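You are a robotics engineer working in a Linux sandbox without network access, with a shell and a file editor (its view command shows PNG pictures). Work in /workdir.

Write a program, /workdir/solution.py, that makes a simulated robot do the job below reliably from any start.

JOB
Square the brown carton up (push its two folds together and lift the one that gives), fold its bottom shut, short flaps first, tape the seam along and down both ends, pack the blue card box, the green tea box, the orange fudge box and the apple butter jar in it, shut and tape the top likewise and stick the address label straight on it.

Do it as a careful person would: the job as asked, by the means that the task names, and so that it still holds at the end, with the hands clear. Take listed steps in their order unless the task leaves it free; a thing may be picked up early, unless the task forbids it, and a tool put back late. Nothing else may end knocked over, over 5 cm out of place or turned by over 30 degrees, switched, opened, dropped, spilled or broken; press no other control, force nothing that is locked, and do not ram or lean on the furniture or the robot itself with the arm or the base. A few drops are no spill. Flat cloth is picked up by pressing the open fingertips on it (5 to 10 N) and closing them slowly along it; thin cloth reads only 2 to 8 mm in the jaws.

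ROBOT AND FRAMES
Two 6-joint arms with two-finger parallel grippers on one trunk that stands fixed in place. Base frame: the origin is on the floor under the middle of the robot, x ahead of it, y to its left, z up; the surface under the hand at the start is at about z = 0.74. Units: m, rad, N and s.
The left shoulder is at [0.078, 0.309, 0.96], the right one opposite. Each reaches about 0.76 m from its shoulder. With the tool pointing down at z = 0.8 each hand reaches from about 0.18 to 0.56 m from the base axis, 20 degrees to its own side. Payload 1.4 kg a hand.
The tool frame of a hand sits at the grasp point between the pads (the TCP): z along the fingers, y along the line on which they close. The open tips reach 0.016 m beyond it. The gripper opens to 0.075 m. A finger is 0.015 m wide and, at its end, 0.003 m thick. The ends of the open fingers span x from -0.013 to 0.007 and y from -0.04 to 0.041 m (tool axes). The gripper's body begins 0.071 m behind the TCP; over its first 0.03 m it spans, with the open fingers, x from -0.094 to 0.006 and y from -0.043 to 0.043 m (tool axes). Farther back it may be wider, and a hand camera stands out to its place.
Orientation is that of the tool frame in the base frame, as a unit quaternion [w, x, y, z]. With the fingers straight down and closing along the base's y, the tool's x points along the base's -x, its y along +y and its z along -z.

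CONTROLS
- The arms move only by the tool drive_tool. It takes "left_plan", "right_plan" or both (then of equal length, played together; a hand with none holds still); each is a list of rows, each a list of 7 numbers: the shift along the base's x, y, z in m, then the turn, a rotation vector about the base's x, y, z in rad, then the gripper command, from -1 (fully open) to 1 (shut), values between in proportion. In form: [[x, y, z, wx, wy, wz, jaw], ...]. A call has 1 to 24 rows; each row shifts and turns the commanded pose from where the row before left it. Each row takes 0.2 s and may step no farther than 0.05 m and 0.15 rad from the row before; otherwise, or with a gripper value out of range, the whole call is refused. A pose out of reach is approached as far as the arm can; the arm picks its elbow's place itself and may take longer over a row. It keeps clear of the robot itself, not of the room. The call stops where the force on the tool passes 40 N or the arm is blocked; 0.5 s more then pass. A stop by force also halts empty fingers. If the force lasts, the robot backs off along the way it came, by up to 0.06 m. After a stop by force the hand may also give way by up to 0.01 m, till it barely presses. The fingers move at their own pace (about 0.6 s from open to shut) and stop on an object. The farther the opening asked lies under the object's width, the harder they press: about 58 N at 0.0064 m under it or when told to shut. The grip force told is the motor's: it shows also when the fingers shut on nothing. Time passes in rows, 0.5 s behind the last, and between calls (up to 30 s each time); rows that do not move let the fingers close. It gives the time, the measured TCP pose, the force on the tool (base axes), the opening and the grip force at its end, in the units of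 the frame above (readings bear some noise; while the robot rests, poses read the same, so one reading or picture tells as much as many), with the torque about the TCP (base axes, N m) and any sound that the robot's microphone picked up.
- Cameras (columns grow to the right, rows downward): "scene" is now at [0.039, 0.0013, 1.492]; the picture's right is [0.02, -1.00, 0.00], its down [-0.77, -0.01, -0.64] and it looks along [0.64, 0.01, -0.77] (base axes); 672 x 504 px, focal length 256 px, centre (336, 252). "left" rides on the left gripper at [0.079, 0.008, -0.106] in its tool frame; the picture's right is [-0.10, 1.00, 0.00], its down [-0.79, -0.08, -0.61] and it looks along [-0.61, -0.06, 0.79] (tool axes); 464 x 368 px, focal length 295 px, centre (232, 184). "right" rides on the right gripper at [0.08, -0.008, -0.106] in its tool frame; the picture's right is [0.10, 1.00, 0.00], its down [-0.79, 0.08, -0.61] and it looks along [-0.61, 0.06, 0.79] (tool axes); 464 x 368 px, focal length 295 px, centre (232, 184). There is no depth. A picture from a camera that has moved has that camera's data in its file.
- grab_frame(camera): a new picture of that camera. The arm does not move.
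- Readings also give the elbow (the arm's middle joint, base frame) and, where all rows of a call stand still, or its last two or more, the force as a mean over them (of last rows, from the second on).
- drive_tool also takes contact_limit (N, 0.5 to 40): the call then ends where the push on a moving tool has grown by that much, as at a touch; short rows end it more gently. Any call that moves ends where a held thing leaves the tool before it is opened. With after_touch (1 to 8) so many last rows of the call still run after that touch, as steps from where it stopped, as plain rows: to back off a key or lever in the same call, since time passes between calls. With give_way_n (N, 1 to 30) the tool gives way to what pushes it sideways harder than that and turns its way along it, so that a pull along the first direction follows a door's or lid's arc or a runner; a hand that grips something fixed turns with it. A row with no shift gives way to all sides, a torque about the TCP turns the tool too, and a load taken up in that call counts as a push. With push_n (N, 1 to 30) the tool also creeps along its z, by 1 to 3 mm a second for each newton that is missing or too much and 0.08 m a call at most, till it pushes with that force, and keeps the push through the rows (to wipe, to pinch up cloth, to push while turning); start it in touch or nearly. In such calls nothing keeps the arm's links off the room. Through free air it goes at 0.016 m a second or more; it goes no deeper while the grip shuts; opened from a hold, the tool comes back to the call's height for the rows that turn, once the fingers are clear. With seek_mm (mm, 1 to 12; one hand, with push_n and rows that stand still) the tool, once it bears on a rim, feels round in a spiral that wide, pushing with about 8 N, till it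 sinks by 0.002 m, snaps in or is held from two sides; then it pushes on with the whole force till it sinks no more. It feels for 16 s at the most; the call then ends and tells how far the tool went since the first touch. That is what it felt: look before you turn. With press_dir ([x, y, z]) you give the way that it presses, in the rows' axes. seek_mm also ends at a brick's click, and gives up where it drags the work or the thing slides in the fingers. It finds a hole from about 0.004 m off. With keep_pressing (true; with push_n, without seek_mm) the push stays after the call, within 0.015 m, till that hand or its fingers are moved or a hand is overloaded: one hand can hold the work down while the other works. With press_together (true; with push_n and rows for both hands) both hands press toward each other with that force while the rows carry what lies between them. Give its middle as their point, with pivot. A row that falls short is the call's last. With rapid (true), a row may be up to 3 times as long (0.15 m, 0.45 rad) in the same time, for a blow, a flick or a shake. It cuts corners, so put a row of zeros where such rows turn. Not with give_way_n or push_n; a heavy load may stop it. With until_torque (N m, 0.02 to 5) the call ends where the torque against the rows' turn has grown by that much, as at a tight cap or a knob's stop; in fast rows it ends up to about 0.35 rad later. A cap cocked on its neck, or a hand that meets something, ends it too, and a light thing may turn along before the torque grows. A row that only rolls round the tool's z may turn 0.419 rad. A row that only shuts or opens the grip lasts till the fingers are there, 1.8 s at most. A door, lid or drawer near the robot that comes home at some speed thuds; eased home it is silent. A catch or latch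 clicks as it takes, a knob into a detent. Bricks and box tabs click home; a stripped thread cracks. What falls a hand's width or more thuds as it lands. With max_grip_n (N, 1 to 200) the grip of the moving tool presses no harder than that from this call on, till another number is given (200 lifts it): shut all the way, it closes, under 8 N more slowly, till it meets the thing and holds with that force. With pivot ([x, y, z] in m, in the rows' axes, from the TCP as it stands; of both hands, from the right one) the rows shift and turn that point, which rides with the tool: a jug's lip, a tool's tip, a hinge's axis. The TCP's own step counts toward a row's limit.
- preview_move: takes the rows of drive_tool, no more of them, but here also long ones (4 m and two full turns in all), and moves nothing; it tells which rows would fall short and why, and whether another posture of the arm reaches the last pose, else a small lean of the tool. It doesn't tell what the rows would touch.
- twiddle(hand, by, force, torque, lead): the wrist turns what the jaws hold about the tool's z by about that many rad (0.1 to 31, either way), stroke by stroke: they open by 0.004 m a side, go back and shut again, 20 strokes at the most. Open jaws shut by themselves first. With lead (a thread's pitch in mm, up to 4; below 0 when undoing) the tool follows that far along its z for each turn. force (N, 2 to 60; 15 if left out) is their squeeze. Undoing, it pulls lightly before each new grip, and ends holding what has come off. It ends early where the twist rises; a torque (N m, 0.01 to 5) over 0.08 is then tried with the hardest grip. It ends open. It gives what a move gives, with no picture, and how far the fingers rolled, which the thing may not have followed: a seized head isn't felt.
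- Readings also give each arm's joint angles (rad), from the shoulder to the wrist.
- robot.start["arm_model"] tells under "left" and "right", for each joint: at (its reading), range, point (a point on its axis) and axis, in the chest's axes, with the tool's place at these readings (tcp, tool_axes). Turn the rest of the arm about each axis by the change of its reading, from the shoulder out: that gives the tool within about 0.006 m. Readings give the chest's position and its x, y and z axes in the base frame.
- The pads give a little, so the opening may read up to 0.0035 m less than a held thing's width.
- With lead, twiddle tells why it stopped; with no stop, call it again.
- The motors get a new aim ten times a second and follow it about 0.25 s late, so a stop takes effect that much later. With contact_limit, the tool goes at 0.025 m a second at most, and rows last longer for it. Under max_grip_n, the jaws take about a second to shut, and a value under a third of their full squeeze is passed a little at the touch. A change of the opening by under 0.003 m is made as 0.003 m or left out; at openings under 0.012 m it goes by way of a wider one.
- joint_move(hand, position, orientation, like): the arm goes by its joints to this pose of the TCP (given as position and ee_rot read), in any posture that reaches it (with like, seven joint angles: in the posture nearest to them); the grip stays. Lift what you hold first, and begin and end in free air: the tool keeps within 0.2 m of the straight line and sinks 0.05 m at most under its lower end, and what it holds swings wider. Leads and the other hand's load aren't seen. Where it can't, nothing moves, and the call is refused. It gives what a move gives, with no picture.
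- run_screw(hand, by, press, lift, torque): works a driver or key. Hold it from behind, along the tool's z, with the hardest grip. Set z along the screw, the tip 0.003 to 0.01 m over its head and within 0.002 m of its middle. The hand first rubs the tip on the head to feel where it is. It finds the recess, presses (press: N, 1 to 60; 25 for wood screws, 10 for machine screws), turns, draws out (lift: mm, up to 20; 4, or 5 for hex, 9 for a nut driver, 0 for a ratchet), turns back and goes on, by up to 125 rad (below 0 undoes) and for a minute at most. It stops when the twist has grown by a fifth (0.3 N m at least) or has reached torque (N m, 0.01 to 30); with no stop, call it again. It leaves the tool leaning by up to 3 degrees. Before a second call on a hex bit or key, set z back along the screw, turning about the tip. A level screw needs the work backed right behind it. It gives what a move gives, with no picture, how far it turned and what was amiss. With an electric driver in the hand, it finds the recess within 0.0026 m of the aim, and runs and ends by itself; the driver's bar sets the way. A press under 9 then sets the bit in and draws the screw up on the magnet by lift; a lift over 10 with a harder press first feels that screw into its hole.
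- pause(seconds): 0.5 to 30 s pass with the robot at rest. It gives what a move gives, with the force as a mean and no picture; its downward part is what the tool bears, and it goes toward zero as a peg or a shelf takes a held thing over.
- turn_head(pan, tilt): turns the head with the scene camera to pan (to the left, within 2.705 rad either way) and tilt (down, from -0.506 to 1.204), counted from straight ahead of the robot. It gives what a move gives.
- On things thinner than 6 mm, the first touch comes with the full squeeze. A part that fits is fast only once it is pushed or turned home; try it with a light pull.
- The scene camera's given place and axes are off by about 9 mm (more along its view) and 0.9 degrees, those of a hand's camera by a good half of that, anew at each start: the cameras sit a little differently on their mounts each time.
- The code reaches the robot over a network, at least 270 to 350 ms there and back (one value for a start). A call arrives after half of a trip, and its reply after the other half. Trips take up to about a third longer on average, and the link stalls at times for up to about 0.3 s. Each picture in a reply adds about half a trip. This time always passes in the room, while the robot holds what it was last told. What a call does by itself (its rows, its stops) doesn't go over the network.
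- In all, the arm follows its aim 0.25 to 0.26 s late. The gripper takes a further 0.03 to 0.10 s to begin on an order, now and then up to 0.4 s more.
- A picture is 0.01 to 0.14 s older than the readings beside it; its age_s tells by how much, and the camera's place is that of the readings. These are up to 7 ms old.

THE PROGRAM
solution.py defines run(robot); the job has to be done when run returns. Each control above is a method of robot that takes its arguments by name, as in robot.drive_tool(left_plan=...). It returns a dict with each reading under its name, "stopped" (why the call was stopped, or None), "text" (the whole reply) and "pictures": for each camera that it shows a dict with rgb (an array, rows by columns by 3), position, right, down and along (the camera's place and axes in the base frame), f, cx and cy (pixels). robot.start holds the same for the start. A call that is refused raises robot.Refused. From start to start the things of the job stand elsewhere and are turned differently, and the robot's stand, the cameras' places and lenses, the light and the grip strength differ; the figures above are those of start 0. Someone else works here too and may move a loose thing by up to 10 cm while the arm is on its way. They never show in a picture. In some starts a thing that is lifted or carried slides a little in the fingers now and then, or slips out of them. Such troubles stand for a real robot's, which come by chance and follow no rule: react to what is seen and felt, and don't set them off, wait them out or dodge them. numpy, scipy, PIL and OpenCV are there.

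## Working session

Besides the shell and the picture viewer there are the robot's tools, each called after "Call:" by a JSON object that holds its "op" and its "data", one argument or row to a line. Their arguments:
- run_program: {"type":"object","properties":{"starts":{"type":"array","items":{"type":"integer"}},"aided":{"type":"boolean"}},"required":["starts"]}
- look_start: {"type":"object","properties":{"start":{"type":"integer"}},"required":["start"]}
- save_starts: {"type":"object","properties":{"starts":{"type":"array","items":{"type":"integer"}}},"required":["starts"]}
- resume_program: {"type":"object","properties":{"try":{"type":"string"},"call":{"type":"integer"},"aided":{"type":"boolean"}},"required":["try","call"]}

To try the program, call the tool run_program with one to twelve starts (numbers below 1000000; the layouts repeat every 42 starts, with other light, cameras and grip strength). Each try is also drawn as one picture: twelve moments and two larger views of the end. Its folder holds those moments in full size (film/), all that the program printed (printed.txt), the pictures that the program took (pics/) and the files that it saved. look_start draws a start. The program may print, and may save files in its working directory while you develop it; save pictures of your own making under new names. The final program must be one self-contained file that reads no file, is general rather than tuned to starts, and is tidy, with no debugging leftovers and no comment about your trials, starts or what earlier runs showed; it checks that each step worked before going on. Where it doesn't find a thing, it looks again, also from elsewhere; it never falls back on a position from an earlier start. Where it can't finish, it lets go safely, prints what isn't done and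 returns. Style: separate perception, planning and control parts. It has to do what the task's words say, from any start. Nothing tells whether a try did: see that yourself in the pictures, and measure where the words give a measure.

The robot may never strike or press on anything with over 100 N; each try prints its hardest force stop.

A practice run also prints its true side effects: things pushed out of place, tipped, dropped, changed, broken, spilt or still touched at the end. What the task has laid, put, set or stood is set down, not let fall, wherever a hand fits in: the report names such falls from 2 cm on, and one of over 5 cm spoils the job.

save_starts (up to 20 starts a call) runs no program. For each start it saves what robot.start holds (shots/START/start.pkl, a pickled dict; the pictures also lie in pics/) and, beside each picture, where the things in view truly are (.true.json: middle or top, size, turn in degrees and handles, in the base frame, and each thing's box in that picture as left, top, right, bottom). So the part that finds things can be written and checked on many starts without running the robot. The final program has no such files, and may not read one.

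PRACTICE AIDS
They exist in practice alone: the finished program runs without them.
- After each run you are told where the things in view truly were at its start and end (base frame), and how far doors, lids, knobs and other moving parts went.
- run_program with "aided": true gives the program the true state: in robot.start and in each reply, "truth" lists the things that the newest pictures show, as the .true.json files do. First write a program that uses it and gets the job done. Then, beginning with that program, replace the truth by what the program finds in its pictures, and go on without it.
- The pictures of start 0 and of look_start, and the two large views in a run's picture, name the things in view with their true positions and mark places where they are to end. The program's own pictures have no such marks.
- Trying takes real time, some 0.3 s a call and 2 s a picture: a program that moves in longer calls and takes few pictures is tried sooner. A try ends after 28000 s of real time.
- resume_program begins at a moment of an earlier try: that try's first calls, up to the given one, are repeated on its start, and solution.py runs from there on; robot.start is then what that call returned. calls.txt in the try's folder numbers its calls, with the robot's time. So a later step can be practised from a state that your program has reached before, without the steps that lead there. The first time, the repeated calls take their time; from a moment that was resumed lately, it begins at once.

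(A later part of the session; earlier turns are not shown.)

```bash
cd /workdir && cat >> t_cam.py <<'E'
E
python - <<'E'
import re
s=open('/workdir/t_cam.py').read()
s=s.replace("CAM={}","CAM={}; EE=[]").replace("    print(n,z[:3]","    EE.append(E)\n    if 0: print(n,z[:3]").replace("    if 'leaflet' in T","    if 0 and 'leaflet' in T").replace("    if 'red tape gun' in T","    if 0 and 'red tape gun' in T")
s+="print(np.mean(EE,0)[:,:2].T,np.std(EE,0)[:,:2].T,sep='\\n')\n"
open('/workdir/t_cam.py','w').write(s)
E
python t_cam.py; python - <<'E'
from dv import *
from core import *
ims=[]
for n,L in logs('054'):
    if n not in(7,32,36): continue
    th,T=pickle.load(open(f'/tmp/th{n}.pkl','rb')); v=View(L[0]['pic'])
    for g in th[2:6]:
        u,w=v.project(g.boxes()[0].origin).astype(int); lk=filled(v.tinted(g.tint, 0.25 if g.round else 0.4) * (length(v.tint) > 0.3))
        for src in(np.uint8(np.clip(v.tone*160,0,255)),np.uint8(np.dstack([lk]*3)*255)):
            im=cv2.resize(src[w-23:w+23,u-23:u+23],None,fx=4,fy=4)
            for h in g.hulls(): cv2.polylines(im,[cv2.convexHull(np.int32((v.project(h)-(u-23,w-23)+.5)*4))],True,(255,0,0),1)
            ims.append(im)
mont(ims,8)
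E
```

```text
[[ 1.6  2.1  1.2 -2.7  0.4 -0.9 -2.6  1.5  0.2]
 [ 0.7 -0.  -0.7 -0.8 -0.6  1.9  0.   0.7 -0.5]]
[[2.5 1.8 1.1 0.7 1.5 1.7 2.8 1.8 0.7]
 [1.  1.4 1.  1.  1.3 2.8 1.  1.5 0.7]]
```

View /workdir/v/a.png

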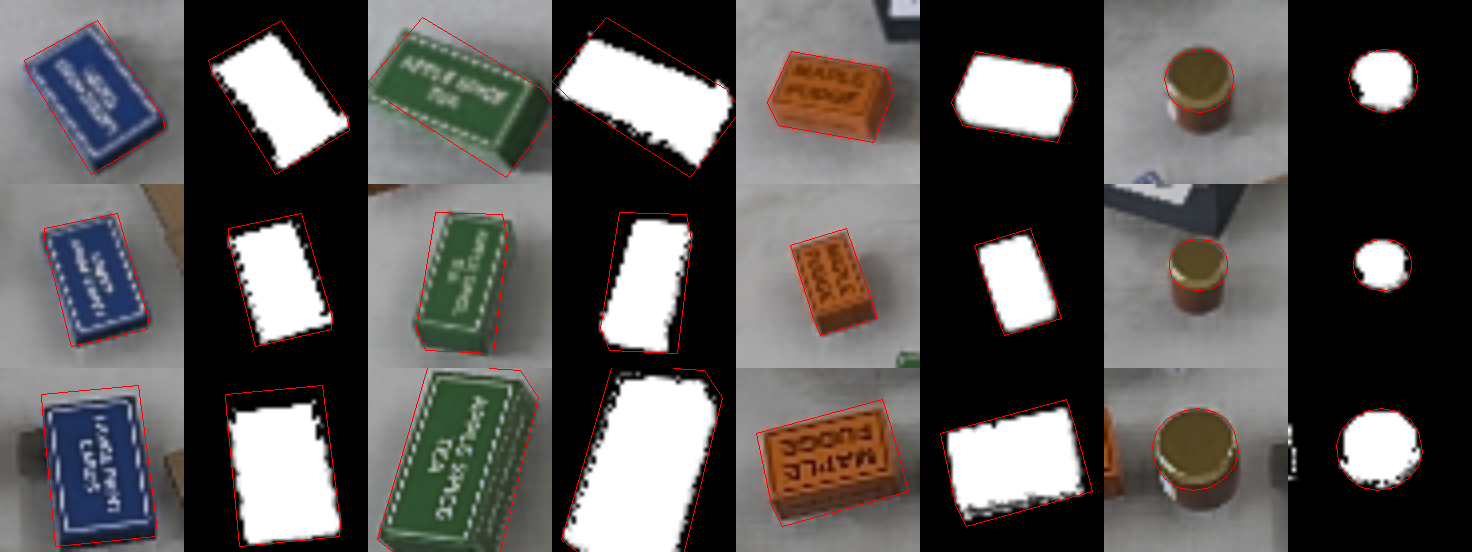

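```bash
cd /workdir && python - <<'E'
s=open('src/40_perception.py').read()
s=s.replace('''def tinted(self, tint, spread):
        """How much each pixel has the hue of a tint, and at least half of its strength."""''','''def tinted(self, tint, spread, least):
        """How much each pixel has the hue of a tint, and at least the given share of its strength."""''')
s=s.replace("return ramp(share, 0.25, 0.65) * ramp(askew / np.maximum(share, 0.3), spread + 0.1, spread - 0.1)","return (ramp(share, least - 0.12, least + 0.12)\n                * ramp(askew / np.maximum(share, 0.3), spread + 0.1, spread - 0.1))")
s=s.replace("likeness = filled(view.tinted(good.tint, 0.25 if good.round else 0.4) * (length(view.tint) > 0.3))","likeness = filled(view.tinted(good.tint, *good.tolerance))")
s=s.replace("crop = np.float32(np.where(view.hidden, 0, evidence)[v0:v1, u0:u1])","crop = cv2.GaussianBlur(np.float32(np.where(view.hidden, 0, evidence)[v0:v1, u0:u1]), (0, 0), 0.9)")
open('src/40_perception.py','w').write(s)
s=open('src/30_things.py').read()
s=s.replace("    round: bool = False\n","    tolerance: tuple                    # spread in hue and least share of the tint's strength\n    round: bool = False\n")
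s=s.replace("(-0.33, -0.55))","(-0.33, -0.55), (0.5, 0.3))").replace("(-0.42, 0.46))","(-0.42, 0.46), (0.5, 0.22))").replace("(0.62, 0.8))","(0.62, 0.8), (0.4, 0.5))").replace("(0.17, 0.63), round","(0.17, 0.63), (0.27, 0.4), round")
s=s.replace("disc(long / 2, high - 0.008, high)","disc(long / 2, high - 0.011, high)")
open('src/30_things.py','w').write(s)
s=open('t_cam.py').read()
s=s.replace("EE.append(E)","EE.append(E); YY.append(np.array(Y)+np.degrees(z[5]))").replace("EE=[]","EE=[];YY=[]")+"print(np.mean(YY,0),np.std(YY,0),np.abs(EE).max(0).max(1))\n"
open('t_cam.py','w').write(s)
E
python build.py; python t_per.py | awk '{printf "%s ",$NF}'; python t_cam.py
```

```text
0 0 0 0 0 0 0 0 0 0 0 0 [[ 0.7  0.8  1.5 -1.5  0.9 -0.7 -2.2  1.3  0.2]
 [ 0.5 -0.4 -0.5 -1.1 -0.6  2.   0.4  0.7 -0.6]]
[[1.2 1.2 1.1 0.9 0.8 1.5 2.7 1.8 0.7]
 [0.8 0.8 0.9 0.8 1.1 2.9 0.9 1.4 0.7]]
[ 0.   0.3 -0.1  0.  -0.5  0.4] [1.1 0.6 2.  0.6 0.7 0.5] [2.5 3.5 3.7 3.  2.9 8.5 8.3 5.3 2.3]
```

```bash
cd /workdir && ls && wc -l src/*.py && cat src/10_geometry.py && cat src/20_robot.py
```

```text
__pycache__
build.py
core.py
crop.py
cs.py
dv.py
e_survey.py
hm.py
lay.py
lib.py
mock.py
mont.py
old
pics
runs
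s1.py
s2.py
s3.py
s4.py
sc.py
shots
solution.py
src
start0
t_cam.py
t_per.py
v
vis.py
  150 src/10_geometry.py
  109 src/20_robot.py
  190 src/30_things.py
  202 src/40_perception.py
  174 src/50_planning.py
  165 src/70_control.py
   18 src/hook.py
 1008 total
"""Erect a flat carton, tape its bottom, pack four goods, tape its top and label it.

Parts: geometry, robot model, things, perception, planning, control, the job.
Units are m, N and s; joint angles are in rad and all other angles in degrees.
A carton's frame has x pointing away from the robot, y along the seam to the left, z up.
"""
import itertools
from dataclasses import dataclass, field, replace

import cv2
import numpy as np
from scipy.optimize import least_squares
from scipy.spatial import cKDTree
from scipy.spatial.transform import Rotation


class Setback(Exception):
    """A step did not go as it should; it may be tried again."""


# ======================================================================================
# Geometry
# ======================================================================================

def V(*values):
    return np.array(values, float)


UP = V(0, 0, 1)
NIL = V(0, 0, 0)
TABLE_Z = 0.74


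def axis_turn(axis, degrees):
    """Rotation matrices about a base axis, one for each angle given."""
    angle = np.radians(degrees)
    i, j = (axis + 1) % 3, (axis + 2) % 3
    turn = np.zeros(np.shape(angle) + (3, 3))
    turn[..., axis, axis] = 1
    turn[..., i, i] = turn[..., j, j] = np.cos(angle)
    turn[..., j, i], turn[..., i, j] = np.sin(angle), -np.sin(angle)
    return turn


def Rx(degrees):
    return axis_turn(0, degrees)


def Ry(degrees):
    return axis_turn(1, degrees)


def Rz(degrees):
    return axis_turn(2, degrees)


def turn_of(vector):
    return Rotation.from_rotvec(vector).as_matrix()


def turn_between(first, second):
    """Rotation vector, in base axes, that takes the first orientation to the second."""
    return Rotation.from_matrix(second @ np.swapaxes(first, -1, -2)).as_rotvec()


def turned(turn, vector):
    return np.einsum('...ij,...j->...i', turn, vector)


def vectors(x, y, z):
    return np.stack(np.broadcast_arrays(x, y, z), -1).astype(float)


def length(vector):
    return np.linalg.norm(vector, axis=-1)


def sind(degrees):
    return np.sin(np.radians(degrees))


def cosd(degrees):
    return np.cos(np.radians(degrees))


def heading(vector):
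    return np.degrees(np.arctan2(vector[..., 1], vector[..., 0]))


def wrapped(degrees, period=360):
    return (degrees + period / 2) % period - period / 2


@dataclass
class Frame:
    origin: np.ndarray
    axes: np.ndarray

    @staticmethod
    def level(x, y, yaw, z=TABLE_Z):
        return Frame(V(x, y, z), Rz(yaw))

    def at(self, x, y, z):
        return self.place(vectors(x, y, z))

    def along(self, x, y, z):
        return vectors(x, y, z) @ self.axes.T

    def place(self, points):
        return self.origin + points @ self.axes.T

    def local(self, points):
        return (points - self.origin) @ self.axes

    def child(self, offset, turn=np.eye(3)):
        return Frame(self.place(offset), self.axes @ turn)

    def box(self, low, high):
        return Box(self.place(np.add(low, high) / 2), self.axes, np.abs(np.subtract(high, low)) / 2)


BASE = Frame(NIL, np.eye(3))
CORNERS = np.array(list(itertools.product((-1, 1), repeat=3)), float)


@dataclass
class Box(Frame):
    half: np.ndarray

    def corners(self):
        return self.place(CORNERS * self.half)

    def distance(self, points):
        """Signed distance of points from the box."""
        beyond = np.abs(self.local(points)) - self.half
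        x, y, z = np.moveaxis(beyond, -1, 0)
        depth = np.maximum(np.maximum(x, y), z)
        outside = np.maximum(beyond, 0)
        return np.sqrt(np.einsum('...i,...i', outside, outside)) + np.minimum(depth, 0)

    def balls(self, spacing=0.05):
        """Balls (x, y, z, radius) that roughly fill the box."""
        radius = max(self.half.min(), 0.012)
        reach = np.maximum(self.half - 0.7 * radius, 0)
        lines = [np.linspace(-r, r, int(np.ceil(2 * r / spacing)) + 1) if r > 0.3 * radius else [0]
                 for r in reach]
        centres = self.place(np.array(list(itertools.product(*lines)), float))
        return np.c_[centres, np.full(len(centres), radius)]


# ======================================================================================
# Robot model
# ======================================================================================

DOWN = np.diag([-1.0, 1.0, -1.0])       # fingers down, closing along y, camera toward the robot
TIP = V(0, 0, 0.016)                    # fingertips in the tool frame
OPEN = 0.075
PLATFORM = BASE.box((-0.3, -0.45, 0.6), (0.16, 0.45, 0.893))
TRUNK = BASE.box((-0.1, -0.07, 0.8), (0.07, 0.07, 1.6))

# Balls round one half of a hand: x, y, z, radius and the share of the opening added to y.
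HALF_HAND = np.array(
    [(0, .001, .013, .004, .5), (-.002, .003, -.003, .007, .5), (-.004, .005, -.022, .01, .5),
     (-.005, .009, -.042, .012, .5), (-.028, .008, -.048, .012, .5), (-.006, .011, -.06, .013, .5),
     (-.035, .011, -.062, .012, .5), (-.062, .011, -.066, .01, .5)]
    + [ball for x in (-.009, -.044, -.079)
       for ball in ((x, .03, -.086, .017, 0), (x, .016, -.08, .012, .5))])
HAND = np.vstack([np.stack([HALF_HAND, HALF_HAND * (1, -1, 1, 1, -1)], 1).reshape(-1, 5),
                  [(-.044, 0, -.115, .032, 0), (-.044, 0, -.15, .032, 0), (.085, 0, -.11, .022, 0),
                   (.045, 0, -.115, .009, 0), (.015, 0, -.115, .009, 0)]])
FINGER_BALLS = 8                        # the first balls of HAND cover the ends of the fingers


class Arm:
    """Kinematics and bulk of one arm; every method also takes stacks of poses."""

    LOW = V(-2.583, -1.536, 0.035, -1.536, 0.035, -2.059)
    HIGH = V(3.019, 2.059, 3.054, 1.536, 3.107, 2.059)
    STIFFNESS = V(80, 80, 80, 10, 10, 10)
    UPPER, FORE, CRANK, LINK = 0.264, np.hypot(0.245, 0.06), np.arctan2(0.06, 0.245), 0.074
    WRIST_TO_TCP = V(0.0439, 0, 0.1663)
    PARKED = V(-1.5, -0.4, 1.95, 0.9, np.pi / 2, 0)

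    def __init__(self, name, side):
        self.name, self.side = name, side
        self.root = V(0.06, 0.3 * side, 0.96)

    def chain(self, joints):
        """TCP, tool axes, and a point on and the direction of each joint's axis."""
        swing, lift, bend, nod, sway, roll = np.moveaxis(joints, -1, 0)[..., None]
        out = turned(Rz(np.degrees(-self.side * swing[..., 0])), V(1, 0, 0))
        across = np.cross(UP, out)
        shoulder = self.root + 0.02 * out
        elbow = shoulder + self.UPPER * (np.sin(lift) * out + np.cos(lift) * UP)
        fore = lift + bend - self.CRANK
        knuckle = elbow + self.FORE * (np.sin(fore) * out + np.cos(fore) * UP)
        pitch = lift + bend + nod - np.pi / 2
        link, top = np.cos(pitch) * out - np.sin(pitch) * UP, np.sin(pitch) * out + np.cos(pitch) * UP
        wrist = knuckle + self.LINK * link
        z = np.sin(sway) * link - self.side * np.cos(sway) * across
        x = -np.cos(roll) * top - self.side * np.sin(roll) * np.cross(top, z)
        turn = np.stack([x, np.cross(z, x), z], -1)
        points = np.stack([self.root + 0 * out, shoulder, elbow, knuckle, wrist, wrist], -2)
        axes = np.stack([-self.side * UP + 0 * out, across, across, across,
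                         self.side * top, -self.side * z], -2)
        return wrist + turn @ self.WRIST_TO_TCP, turn, points, axes

    def solve(self, tcp, turn):
        """Joint angles for a pose, and their margin from the limits (below 0: out of reach)."""
        wrist = tcp - turn @ self.WRIST_TO_TCP - self.root
        swing = np.arctan2(wrist[..., 1], wrist[..., 0])
        out = vectors(np.cos(swing), np.sin(swing), 0)
        x, z = turn[..., 0], turn[..., 2]
        sway = np.arcsin(np.clip((z * np.cross(UP, out)).sum(-1), -1, 1))
        pitch = np.arctan2(-z[..., 2], (z * out).sum(-1))
        far = length(wrist[..., :2]) - 0.02 - self.LINK * np.cos(pitch)
        high = wrist[..., 2] + self.LINK * np.sin(pitch)
        span = np.hypot(far, high)
        cosine = (span ** 2 - self.UPPER ** 2 - self.FORE ** 2) / (2 * self.UPPER * self.FORE)
        bend = np.arccos(np.clip(cosine, -1, 1))
        lift = np.arctan2(far, high) - np.arctan2(self.FORE * np.sin(bend),
                                                  self.UPPER + self.FORE * np.cos(bend))
        top = out * np.sin(pitch)[..., None] + UP * np.cos(pitch)[..., None]
        roll = np.arctan2((x * np.cross(top, z)).sum(-1), -(x * top).sum(-1))
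        joints = np.stack([-self.side * swing, lift, bend + self.CRANK,
                           pitch - lift - bend - self.CRANK + np.pi / 2,
                           np.pi / 2 + self.side * sway, -self.side * roll], -1)
        margin = np.minimum(joints - self.LOW, self.HIGH - joints).min(-1)
        margin = np.minimum(margin, (self.UPPER + self.FORE - 0.004 - span) * 10)
        return joints, np.minimum(margin, (length(wrist[..., :2]) - 0.08) * 5)

    def jacobian(self, joints, spot):
        """Shift of a spot on the tool for each joint (6 by 3)."""
        tcp, turn, points, axes = self.chain(joints)
        return np.cross(axes, (tcp + turn @ spot)[..., None, :] - points)

    def balls(self, joints, gap=0.0, held=None):
        """Centres and radii of balls round the hand, what it holds and the arm, in this order."""
        tcp, turn, points, axes = self.chain(joints)
        carried = HAND[:, :4] + np.outer(HAND[:, 4], V(0, gap, 0, 0))
        if held is not None:
            carried = np.vstack([carried, held])
        _, shoulder, elbow, knuckle, wrist, _ = np.moveaxis(points, -2, 0)
        bow = np.cross(knuckle - elbow, axes[..., 2, :]) * 0.055 / self.FORE
        links = [wrist, (wrist + knuckle) / 2, knuckle, elbow]
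        links += [elbow + (knuckle - elbow) * t + bow * (1 - t) for t in (0.15, 0.35, 0.55, 0.75)]
        links += [shoulder + (elbow - shoulder) * t for t in (0.5, 0.75)]
        centres = tcp[..., None, :] + carried[:, :3] @ np.swapaxes(turn, -1, -2)
        return (np.concatenate([centres, np.stack(links, -2)], -2),
                np.r_[carried[:, 3], 0.035, 0.035, 0.04, 0.05, [0.04] * 6])


LEFT, RIGHT = ARMS = Arm('left', 1), Arm('right', -1)


def other(arm):
    return RIGHT if arm is LEFT else LEFT
```

```bash
cd /workdir && cat src/30_things.py && cat src/40_perception.py
```

```text
# ======================================================================================
# Things
# ======================================================================================

def disc(radius, *heights):
    angles = np.arange(0, 360, 22.5)
    return np.vstack([vectors(radius * cosd(angles), radius * sind(angles), z) for z in heights])


@dataclass(frozen=True)
class Thing:
    """Something that stands on the table: boxes give its bulk, hulls its outline in a picture."""
    x: float
    y: float
    yaw: float

    @property
    def frame(self):
        return Frame.level(self.x, self.y, self.yaw)

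    def boxes(self):
        raise NotImplementedError

    def hulls(self):
        return [box.corners() for box in self.boxes()]

    def holes(self):
        return []

    def apart(self, other):
        return np.hypot(self.x - other.x, self.y - other.y)


@dataclass(frozen=True)
class Table(Thing):
    """Its frame lies in the middle of the near edge."""
    DEPTH, WIDTH = 0.65, 1.2

    def boxes(self):
        return [self.frame.box((0, -self.WIDTH / 2, -0.03), (self.DEPTH, self.WIDTH / 2, 0))]

    def hulls(self):
        return [self.boxes()[0].corners()[1::2]]

    def inset(self, points):
        """How far points lie within the edges."""
        x, y, _ = np.moveaxis(self.frame.local(points), -1, 0)
        return np.min([x, self.DEPTH - x, self.WIDTH / 2 - np.abs(y)], 0)


@dataclass(frozen=True)
class Leaflet(Thing):
    """A board that leans away from the robot; its frame lies on its foot."""
    WIDTH, HEIGHT, LEAN = 0.42, 0.297, 28

    def boxes(self):
        return [self.frame.child(NIL, Ry(self.LEAN)).box((-0.004, -self.WIDTH / 2, 0),
                                                         (0.05, self.WIDTH / 2, self.HEIGHT))]

    def hulls(self):
        return [self.frame.child(NIL, Ry(self.LEAN)).box((0, -self.WIDTH / 2, 0),
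                                                         (0, self.WIDTH / 2, self.HEIGHT)).corners()]


LABEL = V(0.114, 0.076, 0)


@dataclass(frozen=True)
class Feeder(Thing):
    """The label lies on top and juts out toward the frame's -x."""
    HEIGHT, LABEL_AT = 0.075, -0.026

    def boxes(self):
        return [self.frame.box((-0.056, -0.057, 0), (0.056, 0.057, self.HEIGHT)), self.label()]

    def label(self):
        return Box(self.frame.at(self.LABEL_AT, 0, self.HEIGHT), self.frame.axes, LABEL / 2)

    def hulls(self):
        return [self.boxes()[0].corners()]

    def holes(self):
        return [self.label().corners()]


@dataclass(frozen=True)
class Good(Thing):
    name: str
    size: tuple
    tint: tuple                         # log of red over green and of green over blue
    tolerance: tuple                    # spread in hue and least share of the tint's strength
    round: bool = False
    z: float = TABLE_Z

    @property
    def frame(self):
        return Frame.level(self.x, self.y, self.yaw, self.z)

    def boxes(self):
        long, wide, high = self.size
        return [self.frame.box((-long / 2, -wide / 2, 0), (long / 2, wide / 2, high))]

    def hulls(self):
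        """Of the jar, only the lid."""
        long, _, high = self.size
        return [self.frame.place(disc(long / 2, high - 0.011, high))] if self.round else super().hulls()


GOODS = [Good(0, 0, 0, 'blue card box', (0.09, 0.058, 0.02), (-0.33, -0.55), (0.5, 0.3)),
         Good(0, 0, 0, 'green tea box', (0.1, 0.052, 0.038), (-0.42, 0.46), (0.5, 0.22)),
         Good(0, 0, 0, 'orange fudge box', (0.075, 0.048, 0.03), (0.62, 0.8), (0.4, 0.5)),
         Good(0, 0, 0, 'apple butter jar', (0.048, 0.048, 0.048), (0.17, 0.63), (0.27, 0.4), round=True)]


@dataclass(frozen=True)
class Gun(Thing):
    """The tape gun on its side; its frame lies under the roller, with x from handle to roller."""
    ROLL = V(-0.117, 0.056, 0)
    MIDDLE = 0.029                      # height of the tape's and the handle's middle

    def handle(self):
        return self.frame.box((-0.294, 0.02, 0.013), (-0.175, 0.045, 0.045))

    def boxes(self):
        return [self.handle(), self.frame.box((-0.12, -0.013, 0), (0.013, 0.035, 0.056)),
                *[self.frame.child(self.ROLL, Rz(yaw)).box((-0.056, -0.03, 0), (0.056, 0.03, 0.058))
                  for yaw in (0, 60, 120)]]

    def hulls(self):
        """Only the red parts: handle and hub."""
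        return [self.handle().corners(), self.frame.place(self.ROLL + disc(0.038, 0.056))]


@dataclass(frozen=True)
class Carton(Thing):
    """The carton, lying on a long wall or standing on one end, with its frame on the table.

    The lead end faces the robot or is up. Flap angles count inward from straight on; those of the
    lead end are, as it stands, the near, right, far and left flap's.
    """
    standing: bool = False
    shear: float = 2.0                  # angle between the walls: 0 flat, 90 square
    near: float = 0.0
    right: float = 0.0
    far: float = 0.0
    left: float = 0.0
    tail_shut: bool = False

    LONG, WIDE, WALL, FLAP, CARD = 0.2234, 0.1634, 0.101, 0.08, 0.0035

    @property
    def rim(self):
        """Frame in the middle of the upper flaps' hinges, as the carton stands."""
        return self.frame.child(V(0, 0, self.WALL + (2 * self.CARD if self.tail_shut else self.FLAP + 0.001)))

    def panels(self):
        """The four corners of each wall, then of each lead flap, then of each open tail flap."""
        slant = self.WIDE * V(sind(self.shear), -cosd(self.shear), 0)
        first = V(0, self.LONG / 2, 0) - (slant / 2 if self.standing else 0)
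        ring = first + np.array([NIL, V(0, -self.LONG, 0), V(0, -self.LONG, 0) + slant, slant])
        start, end = ring, np.roll(ring, -1, 0)
        inward = np.cross(UP, end - start) / length(end - start)[:, None]
        angles = V(self.near, self.right, self.far, self.left)[:, None]
        sunk = V(0, 0.004, 0, 0.004)[:, None] * UP
        reach = self.FLAP * (cosd(angles) * UP + sind(angles) * inward)

        def strip(low, high):
            return np.stack([start + low, end + low, end + high, start + high], 1)
        quads = [strip(-self.WALL * UP, NIL), strip(-sunk, reach - sunk)]
        if not self.tail_shut:
            quads.append(strip(-self.WALL * UP, sunk - (self.WALL + self.FLAP) * UP))
        elif self.standing:
            quads[0] = strip(-(self.WALL + self.CARD) * UP, NIL)
        if self.standing:
            return self.rim.place(np.concatenate(quads))
        return self.frame.child(V(-self.WALL / 2, 0, self.CARD), Ry(-90)).place(np.concatenate(quads))

    def hulls(self):
        panels = self.panels()
        return [*panels, panels[:4, :2].reshape(-1, 3)] if self.tail_shut else list(panels)

    def boxes(self):
        boxes = []
        for a, b, _, d in self.panels():
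            u, v = (b - a) / length(b - a), (d - a) / length(d - a)
            boxes.append(Box((b + d) / 2, np.c_[u, v, np.cross(u, v)],
                             V(length(b - a), length(d - a), self.CARD) / 2))
        return boxes


# ======================================================================================
# Perception
# ======================================================================================

def ramp(values, zero, one):
    return np.clip((values - zero) / (one - zero), 0, 1)


def filled(likeness):
    """The likeness with the print on its patches taken as part of them."""
    patches = cv2.morphologyEx(np.uint8(likeness > 0.5), cv2.MORPH_CLOSE, np.ones((3, 3)))
    cv2.drawContours(patches, cv2.findContours(patches, cv2.RETR_EXTERNAL, cv2.CHAIN_APPROX_SIMPLE)[0], -1, 1, -1)
    return np.maximum(likeness, cv2.erode(patches, np.ones((3, 3))))


class View:
    """One picture, with its camera and with its colours told relative to the table's."""

    def __init__(self, picture, shift=NIL, skew=NIL):
        self.origin = V(*picture['position']) + shift
        self.axes = turn_of(skew) @ np.c_[picture['right'], picture['down'], picture['along']]
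        self.focal, self.centre = picture['f'], V(picture['cx'], picture['cy']) - 0.5
        rgb = np.asarray(picture['rgb'], np.float32)
        self.shape = rgb.shape[:2]
        self.hidden = np.zeros(self.shape, bool)
        sample = rgb[self.mask([BASE.box((0.3, -0.6, TABLE_Z), (0.6, 0.35, TABLE_Z)).corners()])]
        sample = sample if len(sample) > 500 else rgb.reshape(-1, 3)
        pale = sample[sample.max(1) < 1.4 * sample.min(1) + 2]
        pale = pale if len(pale) > 100 else sample
        self.tone = rgb / np.median(pale[pale.mean(1) >= np.percentile(pale.mean(1), 50)], 0)
        self.light = self.tone.mean(2)
        self.tint = -np.diff(np.log(self.tone + 0.03))

    def project(self, points):
        local = (points - self.origin) @ self.axes
        return self.centre + self.focal * local[..., :2] / np.maximum(local[..., 2:], 0.02)

    def ground(self, pixels, z=TABLE_Z):
        u, v = np.moveaxis((pixels - self.centre) / self.focal, -1, 0)
        rays = vectors(u, v, 1) @ self.axes.T
        return self.origin + rays * ((z - self.origin[2]) / np.minimum(rays[..., 2:], -1e-3))

    def draw(self, canvas, hulls, value=1, corner=0, zoom=1):
        for hull in hulls:
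            pixels = np.clip((self.project(hull) - corner + 0.5) * zoom - 0.5, -9000, 9000)
            cv2.fillConvexPoly(canvas, cv2.convexHull(np.int32(np.round(pixels * 16))), value, shift=4)

    def mask(self, hulls, grow=0):
        canvas = np.zeros(self.shape, np.uint8)
        self.draw(canvas, hulls)
        return cv2.dilate(canvas, np.ones((2 * grow + 1,) * 2)) > 0

    def hide(self, centres, radii):
        """Mark what the given balls cover as not seen."""
        canvas = np.zeros(self.shape, np.uint8)
        rim = np.c_[disc(1, 0)[:, :2], np.zeros(16)] @ self.axes.T
        self.draw(canvas, [centre + rim * (1.1 * radius + 0.007) for centre, radius in zip(centres, radii)
                           if (centre - self.origin) @ self.axes[:, 2] > radius + 0.03])
        self.hidden |= cv2.morphologyEx(canvas, cv2.MORPH_CLOSE, np.ones((7, 7))) > 0

    def brown(self):
        return ramp(self.tint.sum(-1), 0.1, 0.32)

    def dark(self):
        """Black, or a dark bluish grey, but not a shadow."""
        bluish = ramp(self.light, 0.7, 0.5) * ramp(self.tint.sum(-1), -0.02, -0.1)
        return np.maximum(ramp(self.light, 0.38, 0.26), bluish) * ramp(length(self.tint), 0.45, 0.3)

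    def pale(self):
        return ramp(length(self.tint), 0.2, 0.1) * ramp(self.light, 0.4, 0.6)

    def red(self):
        return ramp(self.tint[..., 0] - np.abs(self.tint[..., 1]), 0.15, 0.45)

    def tinted(self, tint, spread, least):
        """How much each pixel has the hue of a tint, and at least the given share of its strength."""
        tint = V(*tint)
        share = self.tint @ tint / np.dot(tint, tint)
        askew = length(self.tint - share[..., None] * tint) / length(tint)
        return (ramp(share, least - 0.12, least + 0.12)
                * ramp(askew / np.maximum(share, 0.3), spread + 0.1, spread - 0.1))

    def blobs(self, likeness, z, smallest):
        """Places on a level of the patches that are alike, the largest first."""
        found = cv2.morphologyEx(np.uint8((likeness > 0.5) & ~self.hidden), cv2.MORPH_CLOSE, np.ones((3, 3)))
        _, _, stats, centres = cv2.connectedComponentsWithStats(found)
        places = self.ground(centres[1:], z)
        areas = stats[1:, cv2.CC_STAT_AREA] * (length(places - self.origin) / self.focal) ** 2
        return [places[i] for i in np.argsort(-areas) if areas[i] > smallest]


class Fit:
    """Fits the outline of a thing to evidence that is 1 on it, -1 off it and 0 where unknown."""

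    def __init__(self, view, evidence, things, margin=0.05):
        self.view = view
        points = np.vstack([hull for thing in things for hull in thing.hulls()])
        pixels = view.project(points)
        pad = margin * view.focal / length(points.mean(0) - view.origin)
        size = V(*view.shape[::-1])
        self.corner = np.clip(pixels.min(0) - pad, 0, size - 2).astype(int)
        (u0, v0), (u1, v1) = self.corner, np.clip(pixels.max(0) + pad, self.corner + 2, size).astype(int)
        self.zoom = int(np.clip(500 / max(u1 - u0, v1 - v0), 1, 5))
        crop = cv2.GaussianBlur(np.float32(np.where(view.hidden, 0, evidence)[v0:v1, u0:u1]), (0, 0), 0.9)
        self.evidence = cv2.resize(crop, None, fx=self.zoom, fy=self.zoom, interpolation=cv2.INTER_LINEAR)

    def outline(self, thing):
        canvas = np.zeros(self.evidence.shape, np.uint8)
        self.view.draw(canvas, thing.hulls(), 1, self.corner, self.zoom)
        self.view.draw(canvas, thing.holes(), 0, self.corner, self.zoom)
        return canvas

    def score(self, thing):
        """Evidence within the outline, in pixels."""
        canvas = self.outline(thing)
        return cv2.mean(self.evidence, canvas)[0] * cv2.countNonZero(canvas) / self.zoom ** 2

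    def quality(self, thing):
        """Mean evidence within the outline, and the share of a band round it that speaks against it."""
        canvas = self.outline(thing)
        inner, outer = (cv2.dilate(canvas, np.ones((2 * n * self.zoom + 1,) * 2)) for n in (1, 4))
        return cv2.mean(self.evidence, canvas)[0], cv2.mean(np.maximum(self.evidence, 0), outer - inner)[0]

    def refine(self, guesses, steps, keep=3, stiffness=0.0, rounds=5):
        """Climb from the best guesses by steps in the named fields, which halve each round."""
        names, sizes = list(steps), V(*steps.values())
        random = np.random.default_rng(0)
        results = []
        for guess in sorted(guesses, key=self.score, reverse=True)[:keep]:
            start = V(*[getattr(guess, name) for name in names])

            def varied(offset):
                return replace(guess, **dict(zip(names, start + offset * sizes)))

            def merit(offset):
                return self.score(varied(offset)) - np.sum(stiffness * offset ** 2)
            best = np.zeros(len(names))
            top = merit(best)
            for scale in 0.5 ** np.arange(rounds):
                for _ in range(12):
                    before = top
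                    mixed = random.normal(size=(len(names), len(names))) / np.sqrt(len(names))
                    for move in np.vstack([np.eye(len(names)), mixed]) * scale:
                        for trial in (best + move, best - move):
                            if (value := merit(trial)) > top:
                                best, top = trial, value
                                break
                    if top < before + 0.05:
                        break
            results.append((top, varied(best)))
        return max(results, key=lambda result: result[0])[1]


PLACE = dict(x=0.008, y=0.008, yaw=6)


def find_table(view):
    guesses = [Table(x, y, 0) for x in np.arange(0.1, 0.4, 0.05) for y in np.arange(-0.5, 0.2, 0.05)]
    fit = Fit(view, 2 * filled(view.pale()) - 1, guesses)
    table = fit.refine(guesses, dict(x=0.02, y=0.02, yaw=2), keep=1, rounds=4)
    return table if fit.quality(table)[0] > 0.2 else None


def find_leaflet(view, table):
    evidence = np.where(view.mask(table.hulls(), 1), 0, 2 * filled(view.pale() * (view.light > 0.65)) - 1)
    guesses = [Leaflet(x, y, 0) for x in np.arange(0.45, 0.85, 0.03) for y in np.arange(-0.6, 0.3, 0.04)]
    leaflet = Fit(view, evidence, guesses).refine(guesses, PLACE)
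    fit = Fit(view, evidence, [leaflet])
    leaflet = fit.refine([leaflet], PLACE)
    return leaflet if fit.quality(leaflet)[0] > 0.1 else None


def find_by_colour(view, likeness, model, height, yaws, allowed, offsets=(NIL,)):
    """The best fit of a model at the patches that have its colour."""
    found = []
    for place in [p for p in view.blobs(likeness, height, 4e-4) if allowed(p)][:4]:
        guesses = [replace(model, x=x, y=y, yaw=yaw) for yaw in yaws for offset in offsets
                   for x, y, _ in [place - Rz(yaw) @ offset]]
        fit = Fit(view, 2 * likeness - 1, guesses)
        thing = fit.refine(guesses, PLACE)
        inside, around = fit.quality(thing)
        found.append((inside - 2 * around, thing))
    quality, thing = max(found, key=lambda pair: pair[0], default=(0, None))
    return thing if quality > 0.2 else None


def find_good(view, good, allowed):
    likeness = filled(view.tinted(good.tint, *good.tolerance))
    yaws = [0] if good.round else range(0, 180, 15)
    return find_by_colour(view, likeness, good, good.z + 0.8 * good.size[2], yaws, allowed)


def find_feeder(view, allowed):
    offsets = [V(x, y, 0) for x in (-0.015, 0, 0.015) for y in (-0.015, 0, 0.015)]
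    return find_by_colour(view, view.dark(), Feeder(0, 0, 0), TABLE_Z + 0.06, range(-75, 76, 15), allowed, offsets)


def find_gun(view, allowed):
    return find_by_colour(view, filled(view.red()), Gun(0, 0, 0), TABLE_Z + 0.05, range(-90, 91, 15), allowed,
                          [Gun.ROLL, Gun(0, 0, 0).handle().origin * (1, 1, 0)])
```

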